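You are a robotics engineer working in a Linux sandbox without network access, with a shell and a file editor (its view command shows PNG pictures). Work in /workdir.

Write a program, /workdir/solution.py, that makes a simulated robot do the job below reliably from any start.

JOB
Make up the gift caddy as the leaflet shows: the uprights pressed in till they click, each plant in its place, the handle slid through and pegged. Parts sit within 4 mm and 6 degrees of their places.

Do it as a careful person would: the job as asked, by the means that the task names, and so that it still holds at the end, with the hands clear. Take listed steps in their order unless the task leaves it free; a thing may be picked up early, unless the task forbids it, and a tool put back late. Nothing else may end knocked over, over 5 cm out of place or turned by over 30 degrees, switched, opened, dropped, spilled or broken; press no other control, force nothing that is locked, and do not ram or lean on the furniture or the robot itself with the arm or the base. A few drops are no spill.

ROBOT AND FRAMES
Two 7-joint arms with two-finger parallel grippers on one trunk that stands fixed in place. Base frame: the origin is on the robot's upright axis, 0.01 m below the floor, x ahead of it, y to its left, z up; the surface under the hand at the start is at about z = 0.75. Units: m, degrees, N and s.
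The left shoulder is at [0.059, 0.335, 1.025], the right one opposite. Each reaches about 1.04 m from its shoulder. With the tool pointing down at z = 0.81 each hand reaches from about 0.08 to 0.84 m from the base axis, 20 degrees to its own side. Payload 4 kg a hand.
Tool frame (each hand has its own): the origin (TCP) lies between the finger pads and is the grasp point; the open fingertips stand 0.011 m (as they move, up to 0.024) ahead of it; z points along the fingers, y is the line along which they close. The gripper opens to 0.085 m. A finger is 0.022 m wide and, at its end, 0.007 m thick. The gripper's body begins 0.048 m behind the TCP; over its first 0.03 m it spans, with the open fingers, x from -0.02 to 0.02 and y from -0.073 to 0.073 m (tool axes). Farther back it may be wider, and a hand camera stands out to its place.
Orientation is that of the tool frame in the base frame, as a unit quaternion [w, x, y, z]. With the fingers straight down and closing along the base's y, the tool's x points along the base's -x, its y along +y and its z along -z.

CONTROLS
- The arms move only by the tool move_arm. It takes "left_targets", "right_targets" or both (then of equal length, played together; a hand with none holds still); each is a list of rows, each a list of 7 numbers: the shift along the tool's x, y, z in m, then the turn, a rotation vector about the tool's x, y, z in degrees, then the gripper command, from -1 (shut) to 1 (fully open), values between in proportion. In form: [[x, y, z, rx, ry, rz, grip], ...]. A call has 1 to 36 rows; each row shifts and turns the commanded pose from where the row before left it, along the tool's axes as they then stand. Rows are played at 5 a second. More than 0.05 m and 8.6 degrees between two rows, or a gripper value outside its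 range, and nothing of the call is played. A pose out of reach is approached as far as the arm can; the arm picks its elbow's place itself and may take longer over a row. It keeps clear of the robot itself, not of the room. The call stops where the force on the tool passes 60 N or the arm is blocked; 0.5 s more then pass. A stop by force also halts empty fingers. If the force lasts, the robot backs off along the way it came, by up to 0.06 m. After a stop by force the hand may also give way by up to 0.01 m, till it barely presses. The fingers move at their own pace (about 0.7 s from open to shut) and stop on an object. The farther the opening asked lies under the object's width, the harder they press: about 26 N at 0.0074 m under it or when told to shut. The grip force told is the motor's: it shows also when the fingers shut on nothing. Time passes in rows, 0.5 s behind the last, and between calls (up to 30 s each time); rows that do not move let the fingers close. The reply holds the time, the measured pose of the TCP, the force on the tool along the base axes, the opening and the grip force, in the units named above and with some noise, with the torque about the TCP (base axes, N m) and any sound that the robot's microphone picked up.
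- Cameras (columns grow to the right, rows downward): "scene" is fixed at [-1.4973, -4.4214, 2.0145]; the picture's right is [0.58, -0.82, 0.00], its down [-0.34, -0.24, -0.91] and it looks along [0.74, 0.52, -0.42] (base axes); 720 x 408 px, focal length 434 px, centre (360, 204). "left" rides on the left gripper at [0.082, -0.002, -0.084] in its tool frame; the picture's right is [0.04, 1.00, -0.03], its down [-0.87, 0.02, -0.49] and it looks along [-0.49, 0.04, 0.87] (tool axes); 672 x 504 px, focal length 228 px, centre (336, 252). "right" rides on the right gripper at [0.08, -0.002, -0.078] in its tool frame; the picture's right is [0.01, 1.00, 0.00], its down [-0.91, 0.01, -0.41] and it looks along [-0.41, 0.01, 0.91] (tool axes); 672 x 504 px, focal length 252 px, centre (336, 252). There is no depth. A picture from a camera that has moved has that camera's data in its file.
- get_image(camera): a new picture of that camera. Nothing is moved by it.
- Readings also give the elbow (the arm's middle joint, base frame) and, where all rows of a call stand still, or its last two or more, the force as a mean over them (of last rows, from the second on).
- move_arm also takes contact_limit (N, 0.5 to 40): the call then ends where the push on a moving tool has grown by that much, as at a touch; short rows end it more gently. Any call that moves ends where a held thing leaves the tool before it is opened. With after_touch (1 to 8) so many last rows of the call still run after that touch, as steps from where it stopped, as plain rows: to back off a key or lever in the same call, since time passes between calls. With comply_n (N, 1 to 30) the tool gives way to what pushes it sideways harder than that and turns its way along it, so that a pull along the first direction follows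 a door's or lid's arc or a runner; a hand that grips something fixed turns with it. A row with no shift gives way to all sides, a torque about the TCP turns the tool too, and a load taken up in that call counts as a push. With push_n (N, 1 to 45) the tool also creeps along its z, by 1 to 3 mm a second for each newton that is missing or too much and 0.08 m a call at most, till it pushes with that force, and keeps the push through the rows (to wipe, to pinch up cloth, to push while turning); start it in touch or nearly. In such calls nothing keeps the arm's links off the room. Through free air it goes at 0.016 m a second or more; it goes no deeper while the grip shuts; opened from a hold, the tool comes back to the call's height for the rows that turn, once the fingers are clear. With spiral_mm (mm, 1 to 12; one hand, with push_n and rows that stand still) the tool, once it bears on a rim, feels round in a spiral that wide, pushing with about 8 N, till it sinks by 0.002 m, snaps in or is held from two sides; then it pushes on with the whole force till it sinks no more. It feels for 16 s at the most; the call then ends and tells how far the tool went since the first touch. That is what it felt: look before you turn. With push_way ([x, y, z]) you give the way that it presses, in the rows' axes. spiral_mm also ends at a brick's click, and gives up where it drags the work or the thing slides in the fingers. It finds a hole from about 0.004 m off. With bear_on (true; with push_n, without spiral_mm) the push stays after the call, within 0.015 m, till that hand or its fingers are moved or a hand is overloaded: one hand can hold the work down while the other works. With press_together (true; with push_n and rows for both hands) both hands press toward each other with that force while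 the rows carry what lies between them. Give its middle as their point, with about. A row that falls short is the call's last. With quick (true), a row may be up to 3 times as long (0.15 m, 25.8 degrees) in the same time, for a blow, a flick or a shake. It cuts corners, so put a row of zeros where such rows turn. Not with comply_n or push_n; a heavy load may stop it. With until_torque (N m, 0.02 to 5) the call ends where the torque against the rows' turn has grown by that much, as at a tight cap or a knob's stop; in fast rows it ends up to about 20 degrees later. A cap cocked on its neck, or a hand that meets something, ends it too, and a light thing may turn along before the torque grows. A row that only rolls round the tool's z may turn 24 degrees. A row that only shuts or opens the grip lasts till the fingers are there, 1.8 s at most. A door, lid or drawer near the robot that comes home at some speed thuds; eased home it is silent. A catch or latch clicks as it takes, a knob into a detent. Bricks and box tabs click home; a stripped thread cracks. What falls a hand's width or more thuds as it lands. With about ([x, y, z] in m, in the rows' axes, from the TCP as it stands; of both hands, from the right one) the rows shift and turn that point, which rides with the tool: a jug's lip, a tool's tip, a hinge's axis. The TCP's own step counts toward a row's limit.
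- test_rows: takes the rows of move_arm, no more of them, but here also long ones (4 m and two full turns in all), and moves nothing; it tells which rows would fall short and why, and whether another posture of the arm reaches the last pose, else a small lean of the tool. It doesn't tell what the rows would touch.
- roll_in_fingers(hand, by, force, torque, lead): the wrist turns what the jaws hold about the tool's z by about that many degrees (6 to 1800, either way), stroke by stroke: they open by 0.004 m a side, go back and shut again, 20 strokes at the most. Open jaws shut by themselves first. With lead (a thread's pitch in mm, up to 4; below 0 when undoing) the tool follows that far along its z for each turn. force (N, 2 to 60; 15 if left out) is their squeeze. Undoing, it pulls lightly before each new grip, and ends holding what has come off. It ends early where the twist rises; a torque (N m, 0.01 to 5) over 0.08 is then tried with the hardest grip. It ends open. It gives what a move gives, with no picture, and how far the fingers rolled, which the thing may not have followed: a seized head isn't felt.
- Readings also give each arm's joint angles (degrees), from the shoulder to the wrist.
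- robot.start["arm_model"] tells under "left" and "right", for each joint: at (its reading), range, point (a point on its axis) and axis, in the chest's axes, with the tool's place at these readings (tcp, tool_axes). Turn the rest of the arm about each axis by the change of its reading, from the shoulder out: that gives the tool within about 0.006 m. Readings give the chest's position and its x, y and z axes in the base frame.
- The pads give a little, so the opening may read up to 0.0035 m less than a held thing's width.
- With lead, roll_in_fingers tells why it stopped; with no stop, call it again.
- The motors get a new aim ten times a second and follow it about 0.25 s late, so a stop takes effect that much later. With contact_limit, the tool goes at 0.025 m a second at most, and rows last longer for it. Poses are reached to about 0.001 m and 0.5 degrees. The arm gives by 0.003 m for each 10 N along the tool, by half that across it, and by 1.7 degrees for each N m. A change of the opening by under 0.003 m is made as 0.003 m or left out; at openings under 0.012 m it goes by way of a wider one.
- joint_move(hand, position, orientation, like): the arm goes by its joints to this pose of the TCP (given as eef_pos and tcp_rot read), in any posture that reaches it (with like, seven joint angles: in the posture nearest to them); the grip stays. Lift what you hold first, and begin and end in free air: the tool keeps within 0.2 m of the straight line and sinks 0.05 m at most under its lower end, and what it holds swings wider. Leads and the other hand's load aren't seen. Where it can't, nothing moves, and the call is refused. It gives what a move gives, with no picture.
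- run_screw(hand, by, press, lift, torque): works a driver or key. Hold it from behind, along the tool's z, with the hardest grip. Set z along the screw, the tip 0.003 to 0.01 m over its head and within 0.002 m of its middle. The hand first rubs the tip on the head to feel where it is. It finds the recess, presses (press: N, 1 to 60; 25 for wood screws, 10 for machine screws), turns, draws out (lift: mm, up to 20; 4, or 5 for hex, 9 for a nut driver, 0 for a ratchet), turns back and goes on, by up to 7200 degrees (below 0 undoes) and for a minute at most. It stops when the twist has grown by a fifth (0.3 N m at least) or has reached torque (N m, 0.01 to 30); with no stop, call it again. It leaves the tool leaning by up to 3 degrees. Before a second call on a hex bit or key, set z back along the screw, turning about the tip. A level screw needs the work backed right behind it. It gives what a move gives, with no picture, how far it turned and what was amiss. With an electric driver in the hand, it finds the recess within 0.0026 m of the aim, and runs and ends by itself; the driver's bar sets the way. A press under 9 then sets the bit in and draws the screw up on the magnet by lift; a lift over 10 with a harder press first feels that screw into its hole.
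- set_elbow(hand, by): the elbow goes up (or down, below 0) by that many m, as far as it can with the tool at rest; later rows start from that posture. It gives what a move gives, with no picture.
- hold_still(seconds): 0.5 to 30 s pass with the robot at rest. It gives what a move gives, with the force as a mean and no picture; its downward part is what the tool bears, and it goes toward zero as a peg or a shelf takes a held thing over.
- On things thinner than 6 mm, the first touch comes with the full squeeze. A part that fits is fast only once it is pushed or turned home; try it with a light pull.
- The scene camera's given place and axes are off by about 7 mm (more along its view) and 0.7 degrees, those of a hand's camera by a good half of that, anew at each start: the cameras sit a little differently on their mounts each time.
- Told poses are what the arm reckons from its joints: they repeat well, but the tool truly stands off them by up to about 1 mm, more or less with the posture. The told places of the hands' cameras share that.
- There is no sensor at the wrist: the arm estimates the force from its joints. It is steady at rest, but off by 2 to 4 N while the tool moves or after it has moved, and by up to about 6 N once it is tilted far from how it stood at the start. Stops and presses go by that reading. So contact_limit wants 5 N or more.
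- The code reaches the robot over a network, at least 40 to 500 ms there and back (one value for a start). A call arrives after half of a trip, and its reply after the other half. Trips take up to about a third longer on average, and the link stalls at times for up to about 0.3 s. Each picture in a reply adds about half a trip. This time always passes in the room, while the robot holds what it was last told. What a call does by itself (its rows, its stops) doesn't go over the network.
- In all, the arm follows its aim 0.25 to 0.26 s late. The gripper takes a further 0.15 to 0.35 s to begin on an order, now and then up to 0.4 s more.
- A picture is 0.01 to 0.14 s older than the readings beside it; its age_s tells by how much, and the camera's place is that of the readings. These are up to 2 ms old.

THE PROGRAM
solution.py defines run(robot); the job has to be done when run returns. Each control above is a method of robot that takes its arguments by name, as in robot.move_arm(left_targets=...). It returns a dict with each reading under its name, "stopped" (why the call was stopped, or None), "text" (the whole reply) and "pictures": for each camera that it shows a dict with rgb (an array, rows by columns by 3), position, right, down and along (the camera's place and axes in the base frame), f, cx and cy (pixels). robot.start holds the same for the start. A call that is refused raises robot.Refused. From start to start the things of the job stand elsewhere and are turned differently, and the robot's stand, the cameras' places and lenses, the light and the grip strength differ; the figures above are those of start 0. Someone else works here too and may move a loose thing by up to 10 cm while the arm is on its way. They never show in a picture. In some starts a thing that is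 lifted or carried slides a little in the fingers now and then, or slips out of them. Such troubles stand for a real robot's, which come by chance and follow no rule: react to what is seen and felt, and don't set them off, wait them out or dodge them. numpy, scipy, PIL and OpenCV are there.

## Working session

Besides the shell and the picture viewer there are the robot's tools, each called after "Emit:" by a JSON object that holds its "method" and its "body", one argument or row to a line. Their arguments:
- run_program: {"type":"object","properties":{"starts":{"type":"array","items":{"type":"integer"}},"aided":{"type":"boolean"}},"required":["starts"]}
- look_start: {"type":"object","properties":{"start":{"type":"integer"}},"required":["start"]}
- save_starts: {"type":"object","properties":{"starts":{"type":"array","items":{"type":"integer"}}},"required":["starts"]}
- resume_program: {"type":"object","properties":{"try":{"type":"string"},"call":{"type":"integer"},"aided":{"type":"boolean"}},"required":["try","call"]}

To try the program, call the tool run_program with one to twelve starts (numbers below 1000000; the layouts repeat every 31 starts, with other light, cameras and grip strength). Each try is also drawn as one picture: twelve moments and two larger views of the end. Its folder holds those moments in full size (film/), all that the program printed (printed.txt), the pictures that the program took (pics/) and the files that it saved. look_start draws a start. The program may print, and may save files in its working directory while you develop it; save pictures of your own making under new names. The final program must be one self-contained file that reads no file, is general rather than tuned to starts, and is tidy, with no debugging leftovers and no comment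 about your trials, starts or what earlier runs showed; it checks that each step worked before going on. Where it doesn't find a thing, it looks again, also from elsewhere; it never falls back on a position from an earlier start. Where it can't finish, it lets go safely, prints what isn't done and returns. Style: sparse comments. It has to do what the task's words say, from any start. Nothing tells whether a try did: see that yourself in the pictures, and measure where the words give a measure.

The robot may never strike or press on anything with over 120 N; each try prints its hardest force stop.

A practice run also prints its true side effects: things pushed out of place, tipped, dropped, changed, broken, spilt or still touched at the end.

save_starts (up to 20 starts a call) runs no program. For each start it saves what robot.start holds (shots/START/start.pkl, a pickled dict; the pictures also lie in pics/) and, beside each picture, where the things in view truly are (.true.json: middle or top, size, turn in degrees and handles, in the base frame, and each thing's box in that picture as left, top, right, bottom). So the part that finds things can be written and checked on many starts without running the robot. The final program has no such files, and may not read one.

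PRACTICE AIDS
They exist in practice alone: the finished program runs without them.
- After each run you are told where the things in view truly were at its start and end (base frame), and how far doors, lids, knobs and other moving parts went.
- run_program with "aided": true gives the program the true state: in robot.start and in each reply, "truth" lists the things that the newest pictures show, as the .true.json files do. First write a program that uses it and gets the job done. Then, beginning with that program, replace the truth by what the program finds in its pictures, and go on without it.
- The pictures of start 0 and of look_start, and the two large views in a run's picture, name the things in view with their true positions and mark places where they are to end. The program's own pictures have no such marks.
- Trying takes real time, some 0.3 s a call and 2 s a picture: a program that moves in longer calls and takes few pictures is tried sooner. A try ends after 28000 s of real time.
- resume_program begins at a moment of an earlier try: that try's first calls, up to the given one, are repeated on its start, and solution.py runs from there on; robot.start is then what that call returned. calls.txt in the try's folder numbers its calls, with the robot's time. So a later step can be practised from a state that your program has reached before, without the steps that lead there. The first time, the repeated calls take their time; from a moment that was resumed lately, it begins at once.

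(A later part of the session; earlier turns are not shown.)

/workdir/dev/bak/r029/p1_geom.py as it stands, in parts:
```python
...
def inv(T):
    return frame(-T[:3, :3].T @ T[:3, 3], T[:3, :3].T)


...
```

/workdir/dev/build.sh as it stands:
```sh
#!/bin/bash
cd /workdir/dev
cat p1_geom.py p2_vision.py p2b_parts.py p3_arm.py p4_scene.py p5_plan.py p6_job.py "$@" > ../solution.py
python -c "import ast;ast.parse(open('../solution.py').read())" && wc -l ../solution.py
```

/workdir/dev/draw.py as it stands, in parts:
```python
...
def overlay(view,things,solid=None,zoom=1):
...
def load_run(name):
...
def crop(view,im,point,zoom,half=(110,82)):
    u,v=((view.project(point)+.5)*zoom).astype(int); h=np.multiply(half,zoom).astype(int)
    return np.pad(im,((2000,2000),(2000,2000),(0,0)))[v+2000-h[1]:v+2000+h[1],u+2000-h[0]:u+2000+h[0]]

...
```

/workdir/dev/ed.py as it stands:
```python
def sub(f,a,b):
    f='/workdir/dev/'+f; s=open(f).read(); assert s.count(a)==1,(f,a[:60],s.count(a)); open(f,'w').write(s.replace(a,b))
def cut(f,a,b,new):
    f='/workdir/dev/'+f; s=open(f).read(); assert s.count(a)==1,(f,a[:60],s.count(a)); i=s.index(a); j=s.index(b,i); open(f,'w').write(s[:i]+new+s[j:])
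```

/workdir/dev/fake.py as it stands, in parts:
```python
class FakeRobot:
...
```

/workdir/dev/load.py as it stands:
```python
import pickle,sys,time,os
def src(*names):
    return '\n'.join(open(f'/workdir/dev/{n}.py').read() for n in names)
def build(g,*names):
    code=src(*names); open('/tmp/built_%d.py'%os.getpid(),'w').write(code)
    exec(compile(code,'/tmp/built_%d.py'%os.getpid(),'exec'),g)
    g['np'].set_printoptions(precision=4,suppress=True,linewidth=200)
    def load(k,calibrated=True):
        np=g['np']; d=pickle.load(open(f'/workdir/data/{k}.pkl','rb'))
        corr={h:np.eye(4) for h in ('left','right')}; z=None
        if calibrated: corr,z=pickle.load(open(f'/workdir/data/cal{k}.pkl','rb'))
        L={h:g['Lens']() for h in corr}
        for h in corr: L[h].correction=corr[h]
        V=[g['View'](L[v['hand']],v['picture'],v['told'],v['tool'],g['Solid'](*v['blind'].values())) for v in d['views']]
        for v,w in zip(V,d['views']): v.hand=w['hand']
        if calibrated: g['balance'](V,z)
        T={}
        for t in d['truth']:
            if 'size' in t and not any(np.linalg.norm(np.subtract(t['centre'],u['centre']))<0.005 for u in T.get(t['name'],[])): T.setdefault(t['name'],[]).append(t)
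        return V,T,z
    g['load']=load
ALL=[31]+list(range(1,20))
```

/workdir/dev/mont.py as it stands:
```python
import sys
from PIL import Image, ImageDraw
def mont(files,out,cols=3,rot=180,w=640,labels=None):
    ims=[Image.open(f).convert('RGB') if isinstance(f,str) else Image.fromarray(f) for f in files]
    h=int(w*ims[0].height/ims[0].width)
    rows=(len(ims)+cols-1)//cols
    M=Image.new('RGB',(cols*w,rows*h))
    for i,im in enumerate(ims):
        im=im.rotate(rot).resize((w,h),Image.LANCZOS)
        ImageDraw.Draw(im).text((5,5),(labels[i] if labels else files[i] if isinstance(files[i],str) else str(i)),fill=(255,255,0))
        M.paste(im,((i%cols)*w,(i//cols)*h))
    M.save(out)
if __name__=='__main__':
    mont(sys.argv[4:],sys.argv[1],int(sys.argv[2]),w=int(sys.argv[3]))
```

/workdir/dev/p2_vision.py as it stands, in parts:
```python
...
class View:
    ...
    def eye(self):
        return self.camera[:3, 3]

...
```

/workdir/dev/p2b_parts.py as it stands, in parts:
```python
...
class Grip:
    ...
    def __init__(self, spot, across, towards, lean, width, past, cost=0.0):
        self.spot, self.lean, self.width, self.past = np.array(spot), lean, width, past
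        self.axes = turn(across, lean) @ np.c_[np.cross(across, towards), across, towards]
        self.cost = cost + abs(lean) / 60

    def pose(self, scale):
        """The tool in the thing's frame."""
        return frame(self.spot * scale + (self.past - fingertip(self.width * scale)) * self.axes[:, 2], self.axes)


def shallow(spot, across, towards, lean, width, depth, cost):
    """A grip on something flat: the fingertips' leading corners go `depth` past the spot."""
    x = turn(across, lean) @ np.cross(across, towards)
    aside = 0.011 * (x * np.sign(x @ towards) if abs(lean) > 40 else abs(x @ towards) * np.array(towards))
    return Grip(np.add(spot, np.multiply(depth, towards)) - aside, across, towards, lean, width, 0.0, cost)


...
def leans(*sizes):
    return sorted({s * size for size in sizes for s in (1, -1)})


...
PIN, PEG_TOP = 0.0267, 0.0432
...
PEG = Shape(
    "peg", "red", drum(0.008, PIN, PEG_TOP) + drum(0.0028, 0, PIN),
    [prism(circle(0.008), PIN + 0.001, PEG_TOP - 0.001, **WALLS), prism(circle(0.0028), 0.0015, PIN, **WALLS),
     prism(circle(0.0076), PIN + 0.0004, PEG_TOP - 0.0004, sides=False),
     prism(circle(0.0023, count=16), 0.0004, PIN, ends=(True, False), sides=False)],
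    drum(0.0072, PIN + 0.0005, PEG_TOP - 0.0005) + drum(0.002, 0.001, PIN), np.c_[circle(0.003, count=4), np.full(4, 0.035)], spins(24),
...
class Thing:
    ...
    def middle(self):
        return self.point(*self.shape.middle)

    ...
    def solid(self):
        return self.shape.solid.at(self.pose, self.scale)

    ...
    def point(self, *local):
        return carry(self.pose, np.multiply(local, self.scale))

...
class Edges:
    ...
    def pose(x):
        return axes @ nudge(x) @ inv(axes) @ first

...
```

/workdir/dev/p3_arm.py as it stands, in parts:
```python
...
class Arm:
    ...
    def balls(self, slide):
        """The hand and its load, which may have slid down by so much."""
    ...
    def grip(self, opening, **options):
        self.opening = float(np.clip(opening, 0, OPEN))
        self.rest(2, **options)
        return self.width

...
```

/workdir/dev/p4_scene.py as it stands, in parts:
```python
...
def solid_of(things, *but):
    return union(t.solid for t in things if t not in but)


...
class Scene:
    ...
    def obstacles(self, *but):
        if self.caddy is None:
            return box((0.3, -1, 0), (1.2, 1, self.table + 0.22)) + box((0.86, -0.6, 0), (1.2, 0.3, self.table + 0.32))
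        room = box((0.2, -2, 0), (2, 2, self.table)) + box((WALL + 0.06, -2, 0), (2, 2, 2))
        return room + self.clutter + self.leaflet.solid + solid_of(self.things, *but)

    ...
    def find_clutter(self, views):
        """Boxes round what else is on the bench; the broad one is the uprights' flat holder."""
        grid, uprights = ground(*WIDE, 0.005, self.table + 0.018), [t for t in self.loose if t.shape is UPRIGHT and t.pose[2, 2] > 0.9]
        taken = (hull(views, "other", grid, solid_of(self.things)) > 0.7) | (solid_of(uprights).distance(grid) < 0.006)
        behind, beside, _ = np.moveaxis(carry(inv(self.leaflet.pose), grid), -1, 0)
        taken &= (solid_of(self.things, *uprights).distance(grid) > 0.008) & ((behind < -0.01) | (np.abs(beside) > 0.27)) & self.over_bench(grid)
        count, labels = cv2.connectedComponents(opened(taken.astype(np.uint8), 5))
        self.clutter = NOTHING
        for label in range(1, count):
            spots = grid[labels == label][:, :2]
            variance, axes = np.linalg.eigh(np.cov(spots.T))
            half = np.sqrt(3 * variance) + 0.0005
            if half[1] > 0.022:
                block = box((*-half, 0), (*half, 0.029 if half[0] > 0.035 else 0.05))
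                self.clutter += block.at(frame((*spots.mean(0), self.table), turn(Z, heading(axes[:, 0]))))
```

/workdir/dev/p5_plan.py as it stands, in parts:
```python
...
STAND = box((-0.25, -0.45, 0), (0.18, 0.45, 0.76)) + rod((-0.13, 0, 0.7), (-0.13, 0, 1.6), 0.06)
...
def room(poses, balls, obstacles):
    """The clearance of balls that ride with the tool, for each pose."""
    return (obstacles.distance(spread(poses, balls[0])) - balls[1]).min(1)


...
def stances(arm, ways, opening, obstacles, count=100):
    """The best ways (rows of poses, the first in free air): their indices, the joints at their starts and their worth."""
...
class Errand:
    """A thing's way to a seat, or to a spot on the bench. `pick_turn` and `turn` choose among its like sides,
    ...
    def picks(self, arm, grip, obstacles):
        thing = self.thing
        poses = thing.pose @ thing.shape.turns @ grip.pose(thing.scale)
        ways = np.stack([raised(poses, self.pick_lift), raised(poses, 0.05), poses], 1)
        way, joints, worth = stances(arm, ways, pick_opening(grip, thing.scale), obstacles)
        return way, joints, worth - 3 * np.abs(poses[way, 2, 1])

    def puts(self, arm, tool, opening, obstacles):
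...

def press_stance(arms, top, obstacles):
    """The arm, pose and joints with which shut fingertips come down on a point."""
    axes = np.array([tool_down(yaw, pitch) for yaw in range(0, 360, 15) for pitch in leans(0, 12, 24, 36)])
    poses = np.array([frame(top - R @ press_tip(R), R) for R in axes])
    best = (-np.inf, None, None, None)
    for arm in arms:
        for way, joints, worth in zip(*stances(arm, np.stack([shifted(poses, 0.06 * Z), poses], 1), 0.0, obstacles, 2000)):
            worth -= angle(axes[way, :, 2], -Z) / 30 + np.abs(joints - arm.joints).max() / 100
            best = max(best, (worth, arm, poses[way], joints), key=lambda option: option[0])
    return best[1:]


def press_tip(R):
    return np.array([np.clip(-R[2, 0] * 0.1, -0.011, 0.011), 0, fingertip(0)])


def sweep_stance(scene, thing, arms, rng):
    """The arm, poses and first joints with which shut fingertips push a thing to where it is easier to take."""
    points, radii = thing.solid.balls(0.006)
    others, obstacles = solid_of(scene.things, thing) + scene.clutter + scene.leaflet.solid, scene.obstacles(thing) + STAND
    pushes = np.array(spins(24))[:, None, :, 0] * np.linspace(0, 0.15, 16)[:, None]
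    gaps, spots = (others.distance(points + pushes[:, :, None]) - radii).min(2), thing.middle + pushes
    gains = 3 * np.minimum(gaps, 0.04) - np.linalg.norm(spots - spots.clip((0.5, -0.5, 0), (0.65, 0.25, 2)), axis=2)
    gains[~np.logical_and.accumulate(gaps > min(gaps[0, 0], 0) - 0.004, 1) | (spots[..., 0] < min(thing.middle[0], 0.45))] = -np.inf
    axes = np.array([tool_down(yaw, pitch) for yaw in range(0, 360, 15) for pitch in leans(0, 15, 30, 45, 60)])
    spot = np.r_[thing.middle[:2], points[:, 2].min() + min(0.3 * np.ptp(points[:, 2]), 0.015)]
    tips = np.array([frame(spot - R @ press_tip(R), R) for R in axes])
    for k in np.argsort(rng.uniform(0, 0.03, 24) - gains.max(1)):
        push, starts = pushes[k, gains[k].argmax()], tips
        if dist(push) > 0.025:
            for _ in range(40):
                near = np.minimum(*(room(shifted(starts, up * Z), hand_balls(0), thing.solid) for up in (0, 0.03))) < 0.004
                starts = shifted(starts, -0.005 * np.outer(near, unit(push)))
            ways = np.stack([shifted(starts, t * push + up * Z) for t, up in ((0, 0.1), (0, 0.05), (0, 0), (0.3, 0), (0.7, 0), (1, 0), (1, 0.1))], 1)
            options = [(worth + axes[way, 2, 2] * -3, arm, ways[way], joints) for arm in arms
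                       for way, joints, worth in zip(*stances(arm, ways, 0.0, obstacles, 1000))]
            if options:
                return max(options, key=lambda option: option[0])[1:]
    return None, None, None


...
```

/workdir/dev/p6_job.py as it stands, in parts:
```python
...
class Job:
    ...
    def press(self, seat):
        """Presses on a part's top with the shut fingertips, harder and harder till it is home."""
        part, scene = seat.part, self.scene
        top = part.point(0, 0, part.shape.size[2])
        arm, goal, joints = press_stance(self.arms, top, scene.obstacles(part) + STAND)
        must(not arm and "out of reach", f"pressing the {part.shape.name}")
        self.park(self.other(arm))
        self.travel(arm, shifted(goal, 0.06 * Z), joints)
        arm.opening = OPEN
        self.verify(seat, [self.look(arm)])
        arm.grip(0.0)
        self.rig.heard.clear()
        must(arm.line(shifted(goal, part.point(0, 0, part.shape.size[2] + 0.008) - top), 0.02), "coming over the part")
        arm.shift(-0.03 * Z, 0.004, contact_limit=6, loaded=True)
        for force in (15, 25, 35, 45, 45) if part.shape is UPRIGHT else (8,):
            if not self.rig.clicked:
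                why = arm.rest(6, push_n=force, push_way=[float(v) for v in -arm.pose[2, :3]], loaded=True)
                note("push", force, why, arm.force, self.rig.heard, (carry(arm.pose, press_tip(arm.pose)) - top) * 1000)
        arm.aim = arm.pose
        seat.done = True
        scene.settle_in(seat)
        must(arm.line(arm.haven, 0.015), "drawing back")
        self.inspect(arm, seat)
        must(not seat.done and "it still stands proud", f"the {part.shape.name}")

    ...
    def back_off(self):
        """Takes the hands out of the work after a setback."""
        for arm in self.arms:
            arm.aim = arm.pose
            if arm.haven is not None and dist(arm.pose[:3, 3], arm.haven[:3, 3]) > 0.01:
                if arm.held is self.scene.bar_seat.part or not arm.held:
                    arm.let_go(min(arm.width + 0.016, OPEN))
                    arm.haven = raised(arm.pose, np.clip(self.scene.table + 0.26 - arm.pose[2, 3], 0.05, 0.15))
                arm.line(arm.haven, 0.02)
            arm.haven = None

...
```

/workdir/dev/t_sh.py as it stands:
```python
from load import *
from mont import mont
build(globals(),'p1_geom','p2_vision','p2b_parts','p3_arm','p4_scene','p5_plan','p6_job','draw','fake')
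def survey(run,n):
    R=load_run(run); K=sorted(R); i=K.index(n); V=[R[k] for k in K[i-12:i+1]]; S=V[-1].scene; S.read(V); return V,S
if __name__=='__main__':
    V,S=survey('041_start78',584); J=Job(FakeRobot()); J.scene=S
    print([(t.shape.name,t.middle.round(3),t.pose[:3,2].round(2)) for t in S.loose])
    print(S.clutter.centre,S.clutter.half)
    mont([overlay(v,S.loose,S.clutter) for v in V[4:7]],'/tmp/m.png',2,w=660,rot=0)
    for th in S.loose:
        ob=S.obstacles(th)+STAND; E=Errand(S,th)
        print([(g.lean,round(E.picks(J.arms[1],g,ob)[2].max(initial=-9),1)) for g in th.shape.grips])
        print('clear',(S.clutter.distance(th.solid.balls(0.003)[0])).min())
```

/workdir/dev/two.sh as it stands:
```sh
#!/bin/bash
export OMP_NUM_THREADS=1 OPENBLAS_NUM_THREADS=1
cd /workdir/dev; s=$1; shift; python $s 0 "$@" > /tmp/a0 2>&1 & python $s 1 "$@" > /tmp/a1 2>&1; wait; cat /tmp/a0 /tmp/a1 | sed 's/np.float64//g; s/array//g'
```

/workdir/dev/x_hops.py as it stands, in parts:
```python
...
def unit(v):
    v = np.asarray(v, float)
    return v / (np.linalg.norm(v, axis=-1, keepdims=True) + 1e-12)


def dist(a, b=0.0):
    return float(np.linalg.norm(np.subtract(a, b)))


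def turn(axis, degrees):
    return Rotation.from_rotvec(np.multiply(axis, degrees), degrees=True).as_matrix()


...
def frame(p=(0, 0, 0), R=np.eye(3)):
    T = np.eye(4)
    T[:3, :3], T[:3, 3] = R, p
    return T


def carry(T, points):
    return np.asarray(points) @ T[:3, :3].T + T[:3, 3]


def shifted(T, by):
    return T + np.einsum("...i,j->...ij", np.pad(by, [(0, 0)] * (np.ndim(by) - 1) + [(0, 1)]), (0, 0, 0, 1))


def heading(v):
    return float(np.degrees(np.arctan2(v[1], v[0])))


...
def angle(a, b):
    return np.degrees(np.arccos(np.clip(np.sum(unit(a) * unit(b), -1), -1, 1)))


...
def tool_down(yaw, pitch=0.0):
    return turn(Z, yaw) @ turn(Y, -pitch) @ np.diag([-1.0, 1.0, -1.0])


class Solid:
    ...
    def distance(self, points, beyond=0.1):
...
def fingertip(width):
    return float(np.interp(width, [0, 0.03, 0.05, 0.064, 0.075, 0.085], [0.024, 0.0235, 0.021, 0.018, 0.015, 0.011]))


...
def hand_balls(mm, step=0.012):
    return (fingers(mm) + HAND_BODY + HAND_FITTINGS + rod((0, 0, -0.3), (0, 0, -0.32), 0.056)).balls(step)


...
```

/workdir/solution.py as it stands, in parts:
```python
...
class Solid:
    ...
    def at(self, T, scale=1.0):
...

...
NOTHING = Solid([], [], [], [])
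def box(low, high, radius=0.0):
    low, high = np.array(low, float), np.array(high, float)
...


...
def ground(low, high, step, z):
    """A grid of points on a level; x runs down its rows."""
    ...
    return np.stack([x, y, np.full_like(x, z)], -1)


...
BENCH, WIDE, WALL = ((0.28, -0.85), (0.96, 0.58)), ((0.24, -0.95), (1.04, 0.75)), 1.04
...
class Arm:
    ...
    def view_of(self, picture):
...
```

Emit:
{"method": "resume_program", "body": {
  "try": "041_start78",
  "call": 540,
  "aided": true
}}

```text
start 78: the program crashed; ended at 1175 s after 0 calls; force stops 0; side effects: none; picture: runs/042_start78/film.png
truly, at the start (base frame, m): plant caddy middle [0.634, -0.137, 0.757], turned -102.0 degrees; mini heather middle [0.721, 0.253, 0.808], turned 37.0 degrees; mini cyclamen middle [0.822, 0.11, 0.797], turned 165.0 degrees; mini heather middle [0.465, 0.287, 0.805], turned 156.0 degrees; mini heather middle [0.488, -0.004, 0.805], turned -93.0 degrees; mini cyclamen middle [0.563, 0.268, 0.797], turned 51.0 degrees; mini heather middle [0.619, 0.092, 0.808], turned -138.0 degrees; handle peg middle [0.405, -0.434, 0.758], turned -89.0 degrees; handle peg middle [0.748, -0.285, 0.758], turned -43.0 degrees; handle bar middle [0.463, -0.217, 0.746], turned 78.0 degrees; handle upright middle [0.591, -0.323, 0.838], turned 67.0 degrees; handle upright middle [0.564, -0.386, 0.838], turned 67.0 degrees; parts holder middle [0.56, -0.395, 0.749], turned -113.0 degrees; leaflet middle [0.921, -0.205, 0.859], turned -98.0 degrees
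truly, at the end (base frame, m): plant caddy middle [0.634, -0.138, 0.757], turned -101.0 degrees; mini heather middle [0.603, -0.06, 0.815], turned 10.0 degrees; mini cyclamen middle [0.591, -0.129, 0.803], turned 75.0 degrees; mini heather middle [0.573, -0.199, 0.812], turned 130.0 degrees; mini heather middle [0.692, -0.078, 0.812], turned -136.0 degrees; mini cyclamen middle [0.678, -0.147, 0.803], turned 55.0 degrees; mini heather middle [0.666, -0.218, 0.815], turned 106.0 degrees; handle peg middle [0.662, -0.002, 0.913], turned -39.0 degrees; handle bar middle [0.634, -0.138, 0.908], turned -102.0 degrees; handle upright middle [0.657, -0.022, 0.84], turned 78.0 degrees; handle upright middle [0.611, -0.254, 0.84], turned 78.0 degrees; parts holder middle [0.56, -0.395, 0.749], turned -113.0 degrees
truly, parts that move: card punnet right inner wall turns from 90 (shut) to 0 (open) degrees: -0 at the start, -0 to -0 on the way, -0 at the end; card punnet right wall top turns from 90 (shut) to 0 (open) degrees: -0 at the start, -0 to -0 on the way, -0 at the end
 "solution.py", line 2268, in _i
    _D['job'] = self; _init(self, robot); _D['rig'] = self.rig
                      ~~~~~^^^^^^^^^^^^^
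  File "solution.py", line 1716, in __init__
    arm.view_of(robot.start["pictures"][arm.name])
                ~~~~~~~~~~~~~~~~~~~~~~~^^^^^^^^^^
KeyError: 'left'

Traceback (most recent call last):
  File "solution.py", line 2279, in run
    note('END cpu', time.process_time() - t0, ''.join('0?1'[bool(s.part)+bool(s.done)] for s in _D['job'].scene.seats))
    ~~~~^^^^^^^^^^^^^^^^^^^^^^^^^^^^^^^^^^^^^^^^^^^^^^^^^^^^^^^^^^^^^^^^^^^^^^^^^^^^^^^^^^^^^^^^^^^^^^^^^^^^^^^^^^^^^^^
  File "solution.py", line 2248, in note
    print('%d %.0f' % (_D['n'], _D['rig'].reply['time_s']), *map(_f, w), file=_log)
                                ^^^^^^^^^^^^^^^
AttributeError: 'NoneType' object has no attribute 'reply'
```

```bash
cd /workdir/dev; python - <<'E'
from ed import *
sub('p6_job.py','''        for arm in self.arms:
            arm.view_of(robot.start["pictures"][arm.name])
''','')
E
./build.sh debug.py; grep -n "def sweep" ../solution.py
```

```text
2291 ../solution.py
1558:def sweep_stance(scene, thing, arms, rng):
2010:    def sweep(self, thing):
```

Emit:
{"method": "resume_program", "body": {
  "try": "041_start78",
  "call": 540,
  "aided": true
}}

```text
start 78: the program ran to its end; ended at 2044 s after 321 calls; force stops 0; side effects: none; picture: runs/043_start78/film.png
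truly, at the start (base frame, m): plant caddy middle [0.634, -0.137, 0.757], turned -102.0 degrees; mini heather middle [0.721, 0.253, 0.808], turned 37.0 degrees; mini cyclamen middle [0.822, 0.11, 0.797], turned 165.0 degrees; mini heather middle [0.465, 0.287, 0.805], turned 156.0 degrees; mini heather middle [0.488, -0.004, 0.805], turned -93.0 degrees; mini cyclamen middle [0.563, 0.268, 0.797], turned 51.0 degrees; mini heather middle [0.619, 0.092, 0.808], turned -138.0 degrees; handle peg middle [0.405, -0.434, 0.758], turned -89.0 degrees; handle peg middle [0.748, -0.285, 0.758], turned -43.0 degrees; handle bar middle [0.463, -0.217, 0.746], turned 78.0 degrees; handle upright middle [0.591, -0.323, 0.838], turned 67.0 degrees; handle upright middle [0.564, -0.386, 0.838], turned 67.0 degrees; parts holder middle [0.56, -0.395, 0.749], turned -113.0 degrees; leaflet middle [0.921, -0.205, 0.859], turned -98.0 degrees
truly, at the end (base frame, m): plant caddy middle [0.635, -0.138, 0.757], turned -101.0 degrees; mini heather middle [0.604, -0.06, 0.815], turned 10.0 degrees; mini cyclamen middle [0.592, -0.129, 0.803], turned 75.0 degrees; mini heather middle [0.574, -0.199, 0.812], turned 130.0 degrees; mini heather middle [0.693, -0.078, 0.812], turned -136.0 degrees; mini cyclamen middle [0.678, -0.147, 0.803], turned 55.0 degrees; mini heather middle [0.667, -0.218, 0.815], turned 106.0 degrees; handle peg middle [0.683, -0.773, 0.744], turned 101.0 degrees; handle peg middle [0.662, -0.001, 0.913], turned -38.0 degrees; handle bar middle [0.634, -0.138, 0.908], turned -101.0 degrees; handle upright middle [0.659, -0.022, 0.84], turned 78.0 degrees; handle upright middle [0.611, -0.254, 0.84], turned 78.0 degrees; corner cap middle [0.437, -1.03, 0.849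], turned -95.0 degrees
truly, parts that move: card punnet right front ear turns from 90 (shut) to 0 (open) degrees: 0 at the start, 0 to 0 on the way, 0 at the end; card punnet right inner wall turns from 90 (shut) to 0 (open) degrees: -0 at the start, -0 to -0 on the way, -0 at the end
Setback: the caddy isn't in sight
Setback: the peg: no way to take it
Setback: the peg: no way to take it
Setback: the peg: out of reach
Setback: the peg: out of reach
Setback: the peg: out of reach
Not in place: peg (step 6)
```

```bash
cd /workdir/dev; grep -n "PLAN\|TROUBLE\|stray\|EXC\| \* \|SWEEP\|push\|END" ../runs/043_start78/log.txt | cut -c1-150| tail -30
```

```text
1:43 1262 TROUBLE the caddy isn't in sight
6:86 1357 stray handle q1.00 d [0.0 0.0 0.0] [0.0 0.0 0.0] err [-1.1 -0.2 0.6] tilt 0
8:86 1357 stray peg q1.00 d [0.0 0.0 0.0] [0.0 0.0 0.0] err [-0.5 1.7 2.9] tilt 92
10:86 1357 stray peg q1.00 d [0.0 0.0 0.0] [0.0 0.0 0.0] err [-0.4 1.5 2.5] tilt 92
14:93 1400 push 15 None [-4.9 2.0 14.8] [] [0.1 -0.1 -0.6]
15:94 1402 push 25 None [-7.7 4.0 24.7] [] [0.3 -0.2 -0.7]
16:95 1404 push 35 None [-10.1 5.5 34.5] [] [0.6 -0.3 -0.8]
17:96 1407  * move_arm stopped in row 6 (left hand): the arm was blocked; the commanded pose is now the measured  None [(0.0, 28.7)]
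18:96 1407 push 45 stopped in row 6 (left hand): the arm was blocked; the commanded pose is now the measured one [-3.2 0.4 2.5] [] [1.5 -0.2 -0.4]
19:97 1409 push 45 None [-12.9 7.5 40.3] [] [1.9 -0.4 -0.7]
26:109 1431 push 15 None [-3.9 -2.2 16.0] [] [-0.1 0.5 0.3]
27:110 1433 push 25 None [-6.4 -3.0 24.9] [] [0.2 0.5 0.3]
28:111 1435 push 35 None [-8.6 -3.6 35.1] [] [0.4 0.6 0.2]
29:112 1437 push 45 None [-9.8 -4.1 44.7] [] [0.6 0.5 0.2]
30:113 1439 push 45 None [-10.3 -4.2 46.1] [] [0.6 0.3 0.0]
34:116 1442 PLAN right handle [634.1 -137.9] w16 lean 0 short 0 worth 8.4 seat [0.0 0.0 165.5]
41:133 1479 TROUBLE the peg: no way to take it
56:173 1586 stray peg q1.00 d [0.0 0.0 0.0] [0.0 0.0 0.0] err [-0.6 1.8 3.0] tilt 92
59:183 1638 push 8 None [-1.4 -0.6 8.3] [] [0.0 0.6 -0.2]
67:188 1651 TROUBLE the peg: no way to take it
84:229 1752 stray peg q1.00 d [0.0 0.0 0.0] [0.0 0.0 0.0] err [-0.5 1.4 2.5] tilt 92
85:229 1752 TROUBLE the peg: out of reach
102:275 1884 stray peg q1.00 d [0.0 0.0 0.0] [0.0 0.0 0.0] err [-0.5 1.7 2.4] tilt 92
103:275 1884 TROUBLE the peg: out of reach
120:319 2008 stray peg q1.00 d [0.0 0.0 0.0] [0.0 0.0 0.0] err [-0.5 1.7 2.8] tilt 92
121:319 2008 TROUBLE the peg: out of reach
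122:321 2044 END cpu 448.9 11111111110
```

```bash
cd /workdir/dev; cat > t_sh5.py <<'E'
from t_sh import *
V,S=survey('043_start78',[229,319][int(sys.argv[1])]); J=Job(FakeRobot()); J.scene=S
print([t for t in V[5].d['truth'] if t['name']=='slat holder'][:1])
print(S.clutter.centre,S.clutter.half,[heading(a[:,1]) for a in S.clutter.axes])
th=S.loose[0]; rng=np.random.default_rng(1)
sets={'old':[g for g in PEG.grips if g.spot[0]>0.004 or abs(g.lean)>40],
 'zoff':[shallow((0,0,z),s*Y,X,l,0.016,0.005,2) for z in (0.026,0.046) for s in (1,-1) for l in leans(0,25)],
 'len':[shallow((0,y,PEG_TOP/2),s*Z,X,l,PEG_TOP,0.005,2) for y in leans(0.008) for s in (1,-1) for l in leans(0,25)],
 'diag':[shallow((0,y,PEG_TOP/2),turn(X,a)@Z*s,X,l,PEG_TOP,0.005,2) for y in leans(0.008) for a in leans(30) for s in (1,-1) for l in leans(0,25)]}
for k in range(3):
    ob=S.obstacles(th)+STAND;E=Errand(S,th)
    print(S.clutter.distance(th.solid.balls(0.003)[0]).min(),np.round([max(E.picks(a,g,ob)[2].max(initial=-9) for a in J.arms for g in G) for G in sets.values()],1), sweep_stance(S,th,J.arms[1:],rng)[0])
    S.clutter.half[:,:2]-=0.003
E
./two.sh t_sh5.py
```

```text
[{'name': 'slat holder', 'centre': [0.664, -0.823, 0.744], 'size': [0.242, 0.046, 0.017], 'yaw': -149.0, 'tilt': 0, 'foot_top_z': [0.736, 0.752]}]
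[[ 0.5629 -0.3856  0.7516]
 [ 0.659  -0.8192  0.7621]] [[0.0494 0.1148 0.0145]
 [0.0266 0.1159 0.025 ]] [-111.42362133663066, 30.314422790246756]
-0.006750908666382966 [-9. -9. -9. -9.] None
-0.003750908666382967 [-9. -9. -9. -9.] None
-0.0007509086663829677 [-9. -9. -9. -9.] None
[{'name': 'slat holder', 'centre': [0.664, -0.823, 0.744], 'size': [0.242, 0.046, 0.017], 'yaw': -149.0, 'tilt': 0, 'foot_top_z': [0.736, 0.752]}]
[[ 0.5632 -0.3858  0.7516]
 [ 0.6583 -0.8193  0.7621]] [[0.0499 0.1145 0.0145]
 [0.0264 0.1176 0.025 ]] [-111.24709303110991, 30.149827716776187]
-0.006286905257664874 [-9. -9. -9. -9.] None
-0.0032869052576648752 [-9. -9. -9. -9.] None
-0.00028690525766487604 [-9. -9. -9. -9.] None
```

```bash
cd /workdir/dev; python - <<'E'
from ed import *
cut('p5_plan.py','''    axes = np.array([tool_down(yaw, pitch) for yaw in range(0, 360, 15) for pitch in leans(0, 15, 30, 45, 60)])''','''    return None, None, None
''','''    spot = np.r_[thing.middle[:2], points[:, 2].min() + min(0.3 * np.ptp(points[:, 2]), 0.015)]
    tips = fingertips_at(spot, leans(0, 15, 30, 45, 60))
    for k in np.argsort(rng.uniform(0, 0.03, 24) - gains.max(1)):
        push, aside = pushes[k, gains[k].argmax()], rng.choice(leans(0, 0.01), len(tips))
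        if dist(push) > 0.025:
            starts, near = shifted(tips, np.outer(aside, np.cross(Z, unit(push)))), np.ones(len(tips), bool)
            while near.any():
                starts[near] = shifted(starts[near], -0.005 * unit(push))
                near[near] = np.minimum(*(room(shifted(starts[near], up * Z), hand_balls(0), thing.solid) for up in (0, 0.03))) < 0.004
            ways = np.stack([shifted(starts, t * push + up * Z) for t, up in ((0, 0.1), (0, 0.05), (0, 0), (0.3, 0), (0.7, 0), (1, 0), (1, 0.1))], 1)
            options = [(worth - 3 * tips[way, 2, 2] - 200 * abs(aside[way]), arm, ways[way], joints) for arm in arms
                       for way, joints, worth in zip(*stances(arm, ways, 0.0, obstacles, 1000))]
            if options:
                return max(options, key=lambda option: option[0])[1:]
''')
cut('p5_plan.py','def press_stance(','def sweep_stance(','''def fingertips_at(point, pitches):
    """Poses all round in which the lowest of the shut fingertips is at the point."""
    axes = [tool_down(yaw, pitch) for yaw in range(0, 360, 15) for pitch in pitches]
    return np.array([frame(point - R @ (np.clip(-R[2, 0] * 0.1, -0.011, 0.011), 0, fingertip(0)), R) for R in axes])


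def press_stance(arms, top, obstacles):
    """The arm, pose and joints with which shut fingertips come down on a point."""
    poses, best = fingertips_at(top, leans(0, 12, 24, 36)), (-np.inf, None, None, None)
    for arm in arms:
        for way, joints, worth in zip(*stances(arm, np.stack([shifted(poses, 0.06 * Z), poses], 1), 0.0, obstacles, 2000)):
            worth -= angle(poses[way, :3, 2], -Z) / 30 + np.abs(joints - arm.joints).max() / 100
            best = max(best, (worth, arm, poses[way], joints), key=lambda option: option[0])
    return best[1:]


''')
sub('p6_job.py',''', self.rig.heard, (carry(arm.pose, press_tip(arm.pose)) - top) * 1000)''',''', self.rig.heard)''')
E
cat ed.py; sed -n '/^def sweep_stance/,/^def vantages/p' p5_plan.py; sed -i 's/leans(0,25)/leans(0,25,45)/g' t_sh5.py; time ./two.sh t_sh5.py | grep -v "^\[\|^ \["
```

```text
def sub(f,a,b):
    f='/workdir/dev/'+f; s=open(f).read(); assert s.count(a)==1,(f,a[:60],s.count(a)); open(f,'w').write(s.replace(a,b))
def cut(f,a,b,new):
    f='/workdir/dev/'+f; s=open(f).read(); assert s.count(a)==1,(f,a[:60],s.count(a)); i=s.index(a); j=s.index(b,i); open(f,'w').write(s[:i]+new+s[j:])
def sweep_stance(scene, thing, arms, rng):
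    """The arm, poses and first joints with which shut fingertips push a thing to where it is easier to take."""
    points, radii = thing.solid.balls(0.006)
    others, obstacles = solid_of(scene.things, thing) + scene.clutter + scene.leaflet.solid, scene.obstacles(thing) + STAND
    pushes = np.array(spins(24))[:, None, :, 0] * np.linspace(0, 0.15, 16)[:, None]
    gaps, spots = (others.distance(points + pushes[:, :, None]) - radii).min(2), thing.middle + pushes
    gains = 3 * np.minimum(gaps, 0.04) - np.linalg.norm(spots - spots.clip((0.5, -0.5, 0), (0.65, 0.25, 2)), axis=2)
    gains[~np.logical_and.accumulate(gaps > min(gaps[0, 0], 0) - 0.004, 1) | (spots[..., 0] < min(thing.middle[0], 0.45))] = -np.inf
    spot = np.r_[thing.middle[:2], points[:, 2].min() + min(0.3 * np.ptp(points[:, 2]), 0.015)]
    tips = fingertips_at(spot, leans(0, 15, 30, 45, 60))
    for k in np.argsort(rng.uniform(0, 0.03, 24) - gains.max(1)):
        push, aside = pushes[k, gains[k].argmax()], rng.choice(leans(0, 0.01), len(tips))
        if dist(push) > 0.025:
            starts, near = shifted(tips, np.outer(aside, np.cross(Z, unit(push)))), np.ones(len(tips), bool)
            while near.any():
                starts[near] = shifted(starts[near], -0.005 * unit(push))
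                near[near] = np.minimum(*(room(shifted(starts[near], up * Z), hand_balls(0), thing.solid) for up in (0, 0.03))) < 0.004
            ways = np.stack([shifted(starts, t * push + up * Z) for t, up in ((0, 0.1), (0, 0.05), (0, 0), (0.3, 0), (0.7, 0), (1, 0), (1, 0.1))], 1)
            options = [(worth - 3 * tips[way, 2, 2] - 200 * abs(aside[way]), arm, ways[way], joints) for arm in arms
                       for way, joints, worth in zip(*stances(arm, ways, 0.0, obstacles, 1000))]
            if options:
                return max(options, key=lambda option: option[0])[1:]
    return None, None, None


def vantages(arm, probes, wish, obstacles, cover):
-0.006750908666382966 [-9. -9. -9. -9.] None
-0.003750908666382967 [-9. -9. -9. -9.] <t_sh.Arm object at 0x7f1b2cabce10>
-0.0007509086663829677 [-9. -9. -9. -9.] <t_sh.Arm object at 0x7f1b2cabce10>
-0.006286905257664874 [-9. -9. -9. -9.] None
-0.0032869052576648752 [-9. -9. -9. -9.] <t_sh.Arm object at 0x7f359d798e10>
-0.00028690525766487604 [-9. -9. -9. -9.] <t_sh.Arm object at 0x7f359d798e10>
real	0m53.722s
user	1m43.778s
sys	0m1.337s
```

```bash
cd /workdir/dev; python - <<'E'
from ed import *
sub('p4_scene.py','''                block = box((*-half, 0), (*half, 0.029 if half[0] > 0.035 else 0.05))
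                self.clutter += block.at(frame((*spots.mean(0), self.table), turn(Z, heading(axes[:, 0]))))
''','''                pose = frame((*spots.mean(0), self.table), turn(Z, heading(axes[:, 0])))
                block = box((*-half, -0.02), (*half, 0.029 if half[0] > 0.035 else 0.05)).at(pose)
                block.half[:, :2] += block.distance(known[known[:, 2] < self.table + 0.015]).min().clip(-0.008, 0)
                self.clutter += block
''')
sub('p4_scene.py','''        self.clutter = NOTHING
        for label''','''        self.clutter, known = NOTHING, solid_of(self.things, *uprights).balls(0.004)[0]
        for label''')
E
./build.sh debug.py; echo "STALLS=8;TIME_LIMIT=5000" >> ../solution.py
```

```text
2293 ../solution.py
```

Emit:
{"method": "resume_program", "body": {
  "try": "041_start78",
  "call": 540,
  "aided": true
}}

```text
start 78: the program ran to its end; ended at 2595 s after 504 calls; force stops 0; side effects: none; picture: runs/044_start78/film.png
truly, at the start (base frame, m): plant caddy middle [0.634, -0.137, 0.757], turned -102.0 degrees; mini heather middle [0.721, 0.253, 0.808], turned 37.0 degrees; mini cyclamen middle [0.822, 0.11, 0.797], turned 165.0 degrees; mini heather middle [0.465, 0.287, 0.805], turned 156.0 degrees; mini heather middle [0.488, -0.004, 0.805], turned -93.0 degrees; mini cyclamen middle [0.563, 0.268, 0.797], turned 51.0 degrees; mini heather middle [0.619, 0.092, 0.808], turned -138.0 degrees; handle peg middle [0.405, -0.434, 0.758], turned -89.0 degrees; handle peg middle [0.748, -0.285, 0.758], turned -43.0 degrees; handle bar middle [0.463, -0.217, 0.746], turned 78.0 degrees; handle upright middle [0.591, -0.323, 0.838], turned 67.0 degrees; handle upright middle [0.564, -0.386,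 0.838], turned 67.0 degrees; parts holder middle [0.56, -0.395, 0.749], turned -113.0 degrees; leaflet middle [0.921, -0.205, 0.859], turned -98.0 degrees
truly, at the end (base frame, m): plant caddy middle [0.635, -0.138, 0.757], turned -101.0 degrees; mini heather middle [0.604, -0.06, 0.815], turned 10.0 degrees; mini cyclamen middle [0.592, -0.129, 0.803], turned 75.0 degrees; mini heather middle [0.573, -0.199, 0.812], turned 130.0 degrees; mini heather middle [0.693, -0.078, 0.812], turned -136.0 degrees; mini cyclamen middle [0.678, -0.147, 0.803], turned 55.0 degrees; mini heather middle [0.667, -0.218, 0.815], turned 106.0 degrees; handle peg middle [0.726, -0.757, 0.744], turned 108.0 degrees; handle peg middle [0.662, -0.001, 0.913], turned -6.0 degrees; handle bar middle [0.634, -0.137, 0.908], turned -101.0 degrees; handle upright middle [0.658, -0.022, 0.84], turned 78.0 degrees; handle upright middle [0.611, -0.254, 0.84], turned 78.0 degrees; corner cap middle [0.437, -1.03, 0.849], turned -95.0 degrees
truly, parts that move: card punnet right front ear turns from 90 (shut) to 0 (open) degrees: 0 at the start, 0 to 0 on the way, 0 at the end
Setback: the caddy isn't in sight
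Setback: the peg: no way to take it
Setback: the peg: no way to take it
Setback: the peg: no way to take it
Setback: the peg: no way to take it
Setback: reaching behind the peg: something is in the way
Setback: reaching behind the peg: something is in the way
Setback: reaching behind the peg: something is in the way
Setback: reaching behind the peg: something is in the way
Not in place: peg (step 6)
```

```bash
cd /workdir/dev; grep -n "TROUBLE\|stray\|EXC\| \* \|SWEEP\|feel\|END" ../runs/044_start78/log.txt | cut -c1-150| tail -34
```

```text
84:231 1763 SWEEP right [634.0 -772.4 764.0] [121.2 70.0 0.0] 60
85:237 1814 feel False -0.4664 [0.5 0.7 0.2]
86:239 1824 feel False 0.4833 [0.2 1.3 0.3]
87:239 1824 TROUBLE the peg: no way to take it
104:283 1911 stray peg q1.00 d [0.0 0.0 0.0] [0.0 0.0 0.0] err [-0.8 1.9 3.0] tilt 92
105:283 1911 SWEEP right [639.4 -782.5 767.2] [112.6 65.0 0.0] 45
106:288 1968 feel False -0.747 [-1.7 0.5 2.1]
107:290 1978 feel False 0.5408 [1.1 0.6 -0.2]
108:290 1978 TROUBLE the peg: no way to take it
125:334 2067 stray peg q1.00 d [0.0 0.0 0.0] [0.0 0.0 0.0] err [-0.9 2.2 2.5] tilt 92
126:334 2067 SWEEP right [763.4 -740.7 764.0] [-144.9 38.8 0.0] 60
127:340 2122 feel True 9.544 [-0.4 0.7 0.0]
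128:341 2124 feel True 9.345 [1.1 0.3 0.6]
129:342 2125 feel True 9.244 [0.4 1.1 0.7]
130:342 2125 TROUBLE reaching behind the peg: something is in the way
147:388 2224 stray peg q1.00 d [0.0 0.0 0.0] [0.0 0.0 0.0] err [-0.9 1.6 2.4] tilt 92
148:388 2224 SWEEP right [765.0 -747.3 767.2] [-144.9 38.8 0.0] 45
149:394 2282 feel True 9.645 [-1.8 0.3 1.7]
150:395 2283 feel True 9.545 [-0.3 -0.2 0.5]
151:396 2285 feel True 9.545 [-0.7 0.0 0.8]
152:396 2285 TROUBLE reaching behind the peg: something is in the way
169:439 2369 stray peg q1.00 d [0.0 0.0 0.0] [0.0 0.0 0.0] err [-1.3 2.2 2.8] tilt 92
170:439 2369 SWEEP right [761.4 -751.4 764.0] [-129.9 75.0 0.0] 60
171:445 2424 feel True 9.4 [2.2 0.0 -0.3]
172:446 2425 feel True 9.4 [0.8 0.3 0.5]
173:447 2427 feel True 9.4 [1.4 -0.3 0.2]
174:447 2427 TROUBLE reaching behind the peg: something is in the way
191:492 2522 stray peg q1.00 d [0.0 0.0 0.0] [0.0 0.0 0.0] err [-1.0 2.0 2.5] tilt 92
192:492 2522 SWEEP right [750.3 -754.3 764.0] [-106.1 106.1 0.0] 60
193:498 2578 feel True 9.445 [-0.7 -0.8 3.0]
194:499 2579 feel True 9.345 [-1.3 -0.2 2.8]
195:500 2580 feel True 9.445 [-0.9 -0.8 2.5]
196:500 2580 TROUBLE reaching behind the peg: something is in the way
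197:504 2595 END cpu 530.2 11111111110
```

```bash
cd /workdir/dev; python - <<'E'
from t_sh import *
R=load_run('044_start78'); last=None; ims=[]
for n in sorted(R):
    T={t['name']:t for t in R[n].d['truth'] if 'centre' in t and t['centre'][1]<-.6}
    if 'handle peg' in T:
        s=[(T[k]['centre'],T[k]['yaw']) for k in ('handle peg','slat holder') if k in T]
        if len(s)==2 and s!=last: print(n,s); last=s
        if R[n].eye[1]<-.62 and R[n].eye[0]>.48 and 190<n<345: ims.append(crop(R[n],overlay(R[n],[],None,4),np.array(T['handle peg']['centre']),4,(60,45)))
mont(ims,'/tmp/m.png',3,w=480,rot=0)
E
```

```text
20 [([0.683, -0.773, 0.744], 101.0), ([0.664, -0.823, 0.744], -149.0)]
260 [([0.689, -0.773, 0.744], 111.0), ([0.665, -0.823, 0.744], -149.0)]
311 [([0.727, -0.757, 0.744], 108.0), ([0.667, -0.826, 0.744], -151.0)]
416 [([0.727, -0.757, 0.744], 108.0), ([0.661, -0.829, 0.744], -151.0)]
469 [([0.727, -0.757, 0.744], 108.0), ([0.655, -0.832, 0.744], -151.0)]
```

View /tmp/m.png

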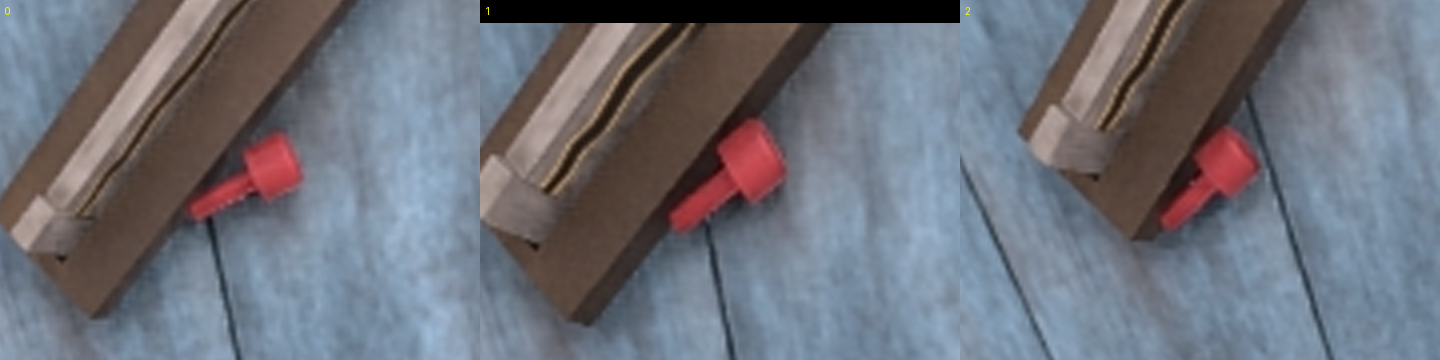

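```bash
cd /workdir/dev; python - <<'E'
from ed import *
sub('p4_scene.py','''                block = box((*-half, -0.02), (*half, 0.029 if half[0] > 0.035 else 0.05)).at(pose)
                block.half[:, :2] += block.distance(known[known[:, 2] < self.table + 0.015]).min().clip(-0.008, 0)
                self.clutter += block
''','''                bounds, near = np.array([-half, half]), carry(inv(pose), known)
                for point in near[(np.abs(near) < (*half, 0.015)).all(1), :2]:  # no box takes in a known thing
                    side, axis = divmod(np.abs(bounds - point).argmin(), 2)
                    bounds[side, axis] = np.sign(bounds[side, axis]) * np.clip(abs(point[axis]), half[axis] - 0.008, abs(bounds[side, axis]))
                self.clutter += box((*bounds[0], 0), (*bounds[1], 0.029 if half[0] > 0.035 else 0.05)).at(pose)
''')
sub('p4_scene.py','ground(*WIDE, 0.005, self.table + 0.018)','ground(*WIDE, 0.005, self.table + 0.013)')
sub('p4_scene.py','half = np.sqrt(3 * variance) + 0.0005','half = np.sqrt(3 * variance) + (0, 0.003)')
E
./build.sh debug.py; echo "STALLS=8;TIME_LIMIT=5000" >> ../solution.py
```

```text
2295 ../solution.py
```

Emit:
{"method": "resume_program", "body": {
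  "try": "041_start78",
  "call": 540,
  "aided": true
}}

```text
start 78: the program ran to its end; ended at 2741 s after 578 calls; force stops 0; side effects: none; picture: runs/045_start78/film.png
truly, at the start (base frame, m): plant caddy middle [0.634, -0.137, 0.757], turned -102.0 degrees; mini heather middle [0.721, 0.253, 0.808], turned 37.0 degrees; mini cyclamen middle [0.822, 0.11, 0.797], turned 165.0 degrees; mini heather middle [0.465, 0.287, 0.805], turned 156.0 degrees; mini heather middle [0.488, -0.004, 0.805], turned -93.0 degrees; mini cyclamen middle [0.563, 0.268, 0.797], turned 51.0 degrees; mini heather middle [0.619, 0.092, 0.808], turned -138.0 degrees; handle peg middle [0.405, -0.434, 0.758], turned -89.0 degrees; handle peg middle [0.748, -0.285, 0.758], turned -43.0 degrees; handle bar middle [0.463, -0.217, 0.746], turned 78.0 degrees; handle upright middle [0.591, -0.323, 0.838], turned 67.0 degrees; handle upright middle [0.564, -0.386, 0.838], turned 67.0 degrees; parts holder middle [0.56, -0.395, 0.749], turned -113.0 degrees; leaflet middle [0.921, -0.205, 0.859], turned -98.0 degrees
truly, at the end (base frame, m): plant caddy middle [0.635, -0.138, 0.757], turned -101.0 degrees; mini heather middle [0.604, -0.06, 0.815], turned 10.0 degrees; mini cyclamen middle [0.592, -0.129, 0.803], turned 75.0 degrees; mini heather middle [0.574, -0.199, 0.812], turned 130.0 degrees; mini heather middle [0.693, -0.078, 0.812], turned -136.0 degrees; mini cyclamen middle [0.678, -0.147, 0.803], turned 55.0 degrees; mini heather middle [0.667, -0.218, 0.815], turned 106.0 degrees; handle peg middle [0.607, -0.275, 0.913], turned 153.0 degrees; handle peg middle [0.662, -0.003, 0.913], turned -20.0 degrees; handle bar middle [0.635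, -0.139, 0.908], turned -102.0 degrees; handle upright middle [0.658, -0.022, 0.84], turned 78.0 degrees; handle upright middle [0.611, -0.254, 0.84], turned 78.0 degrees; corner cap middle [0.437, -1.03, 0.849], turned -95.0 degrees
truly, parts that move: card punnet right front ear turns from 90 (shut) to 0 (open) degrees: 0 at the start, 0 to 0 on the way, 0 at the end; card punnet right inner wall turns from 90 (shut) to 0 (open) degrees: -0 at the start, -0 to -0 on the way, -0 at the end
Setback: the caddy isn't in sight
Setback: the peg: no way to take it
Setback: the peg: no way to take it
Setback: the peg: no way to take it
Setback: the peg: no way to take it
Setback: the peg: no way to take it
Setback: the peg slipped out of the fingers
Setback: the peg: no way to take it
The gift caddy is made up.
```

```bash
cd /workdir/dev; grep -n "TROUBLE\|stray\|EXC\| \* \|SWEEP\|feel\|END\|PLAN\|grip\|in hand\|miss" ../runs/045_start78/log.txt | cut -c1-130| tail -44
```

```text
10:86 1357 stray peg q1.00 d [0.0 0.0 0.0] [0.0 0.0 0.0] err [-0.5 1.1 0.6] tilt 92
17:96 1406  * move_arm stopped in row 6 (left hand): the arm was blocked; the commanded pose is now the measured  None [(0.0, 24.9
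34:116 1442 PLAN right handle [633.9 -137.9] w16 lean 0 short 0 worth 8.4 seat [0.0 0.0 165.5]
35:124 1457 feel False -0.5139 [2.3 1.3 -0.7]
36:125 1458 grip 16.9 16.74 35.9
40:133 1475 TROUBLE the peg: no way to take it
55:175 1591 stray peg q1.00 d [0.0 0.0 0.0] [0.0 0.0 0.0] err [-0.3 1.7 2.4] tilt 92
66:190 1655 TROUBLE the peg: no way to take it
83:231 1760 stray peg q1.00 d [0.0 0.0 0.0] [0.0 0.0 0.0] err [-0.3 1.4 2.5] tilt 92
84:231 1760 SWEEP right [634.1 -772.8 763.8] [129.9 75.0 0.0] 60
85:237 1810 feel False -0.6027 [-1.3 0.6 1.1]
86:239 1822 feel False 0.1648 [-0.7 -0.1 -0.6]
87:239 1822 TROUBLE the peg: no way to take it
104:283 1909 stray peg q1.00 d [0.0 0.0 0.0] [0.0 0.0 0.0] err [-0.6 1.5 2.2] tilt 92
105:283 1909 SWEEP right [645.1 -772.9 767.0] [121.2 70.0 0.0] 45
106:289 1966 feel False -0.2802 [-0.8 -0.3 -0.1]
107:291 1976 feel False 0.2158 [0.4 -0.6 -1.1]
108:291 1976 TROUBLE the peg: no way to take it
124:334 2062 stray peg q1.00 d [0.0 0.0 0.0] [0.0 0.0 0.0] err [-0.9 1.1 1.3] tilt 92
125:334 2062 SWEEP right [783.8 -740.3 766.8] [-75.0 129.9 0.0] 45
126:340 2119 feel False -0.3466 [0.8 0.6 0.3]
127:342 2130 feel False 0.4775 [1.1 -0.2 -0.8]
128:342 2130 TROUBLE the peg: no way to take it
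144:385 2219 stray peg q1.00 d [0.0 0.0 0.0] [0.0 0.0 0.0] err [-1.1 1.3 2.2] tilt 92
145:385 2219 PLAN right peg [637.1 -537.1] w16 lean -35 short 0 worth 4.1 None
148:395 2276 feel False -0.2978 [0.7 -1.3 -0.1]
149:396 2277 grip 15.5 16.74 35.8
150:398 2280  * move_arm stopped in row 4 (right hand): the held thing left the tool; the commanded pose is now the thud, thud [(0
151:399 2282 TROUBLE the peg slipped out of the fingers
167:442 2371 stray peg q1.00 d [0.0 0.0 0.0] [0.0 0.0 0.0] err [-0.7 0.9 1.1] tilt 92
168:442 2371 SWEEP right [833.9 -604.4 768.5] [-129.9 75.0 0.0] 30
169:448 2420 feel False -0.3666 [-2.6 -0.8 -0.5]
170:450 2432 feel False 0.3206 [1.2 0.5 -0.7]
171:450 2432 TROUBLE the peg: no way to take it
187:494 2522 stray peg q1.00 d [0.0 0.0 0.0] [0.0 0.0 0.0] err [-1.4 0.7 2.0] tilt 92
188:494 2522 PLAN right peg [674.2 -535.7] w16 lean 0 short 0 worth 2.0 seat [133.0 0.0 148.8]
191:504 2569 feel False -0.2811 [1.6 -0.8 1.4]
192:505 2571 grip 16.6 16.74 35.7
196:515 2594 in hand peg q0.76 d [0.5 1.3 0.0] [0.4 -0.1 -0.0] err [0.2 0.4 0.4] tilt 1
197:515 2594 miss [-1.0 -1.0] 59.97
200:520 2600 in hand peg q0.84 d [-0.3 -0.2 -0.5] [0.1 0.1 0.0] err [0.1 -0.4 -0.4] tilt 1
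201:520 2600 miss [1.8 -1.5] 40.26
203:525 2609 feel True 5.954 [-1.8 -0.1 0.8]
226:578 2741 END cpu 521.3 11111111111
```

```bash
cd /workdir/dev; python - <<'E'
from ed import *
sub('p2b_parts.py','''        self.spot, self.lean, self.width, self.past = np.array(spot), lean, width, past
''','''        self.spot, self.towards, self.lean, self.width, self.past = np.array(spot), towards, lean, width, past
''')
sub('p5_plan.py','''        poses = thing.pose @ thing.shape.turns @ grip.pose(thing.scale)
''','''        sides = thing.pose @ thing.shape.turns
        poses = sides @ grip.pose(thing.scale)
''')
sub('p5_plan.py','''        return way, joints, worth - 3 * np.abs(poses[way, 2, 1])
''','''        glancing = (sides[way, 2, :3] @ grip.towards > -0.6) & (grip.past == 0)
        return way, joints, worth - 3 * np.abs(poses[way, 2, 1]) - 5 * glancing
''')
E
./build.sh debug.py; mkdir -p bak/r046; cp p*.py debug.py bak/r046
```

```text
2297 ../solution.py
```

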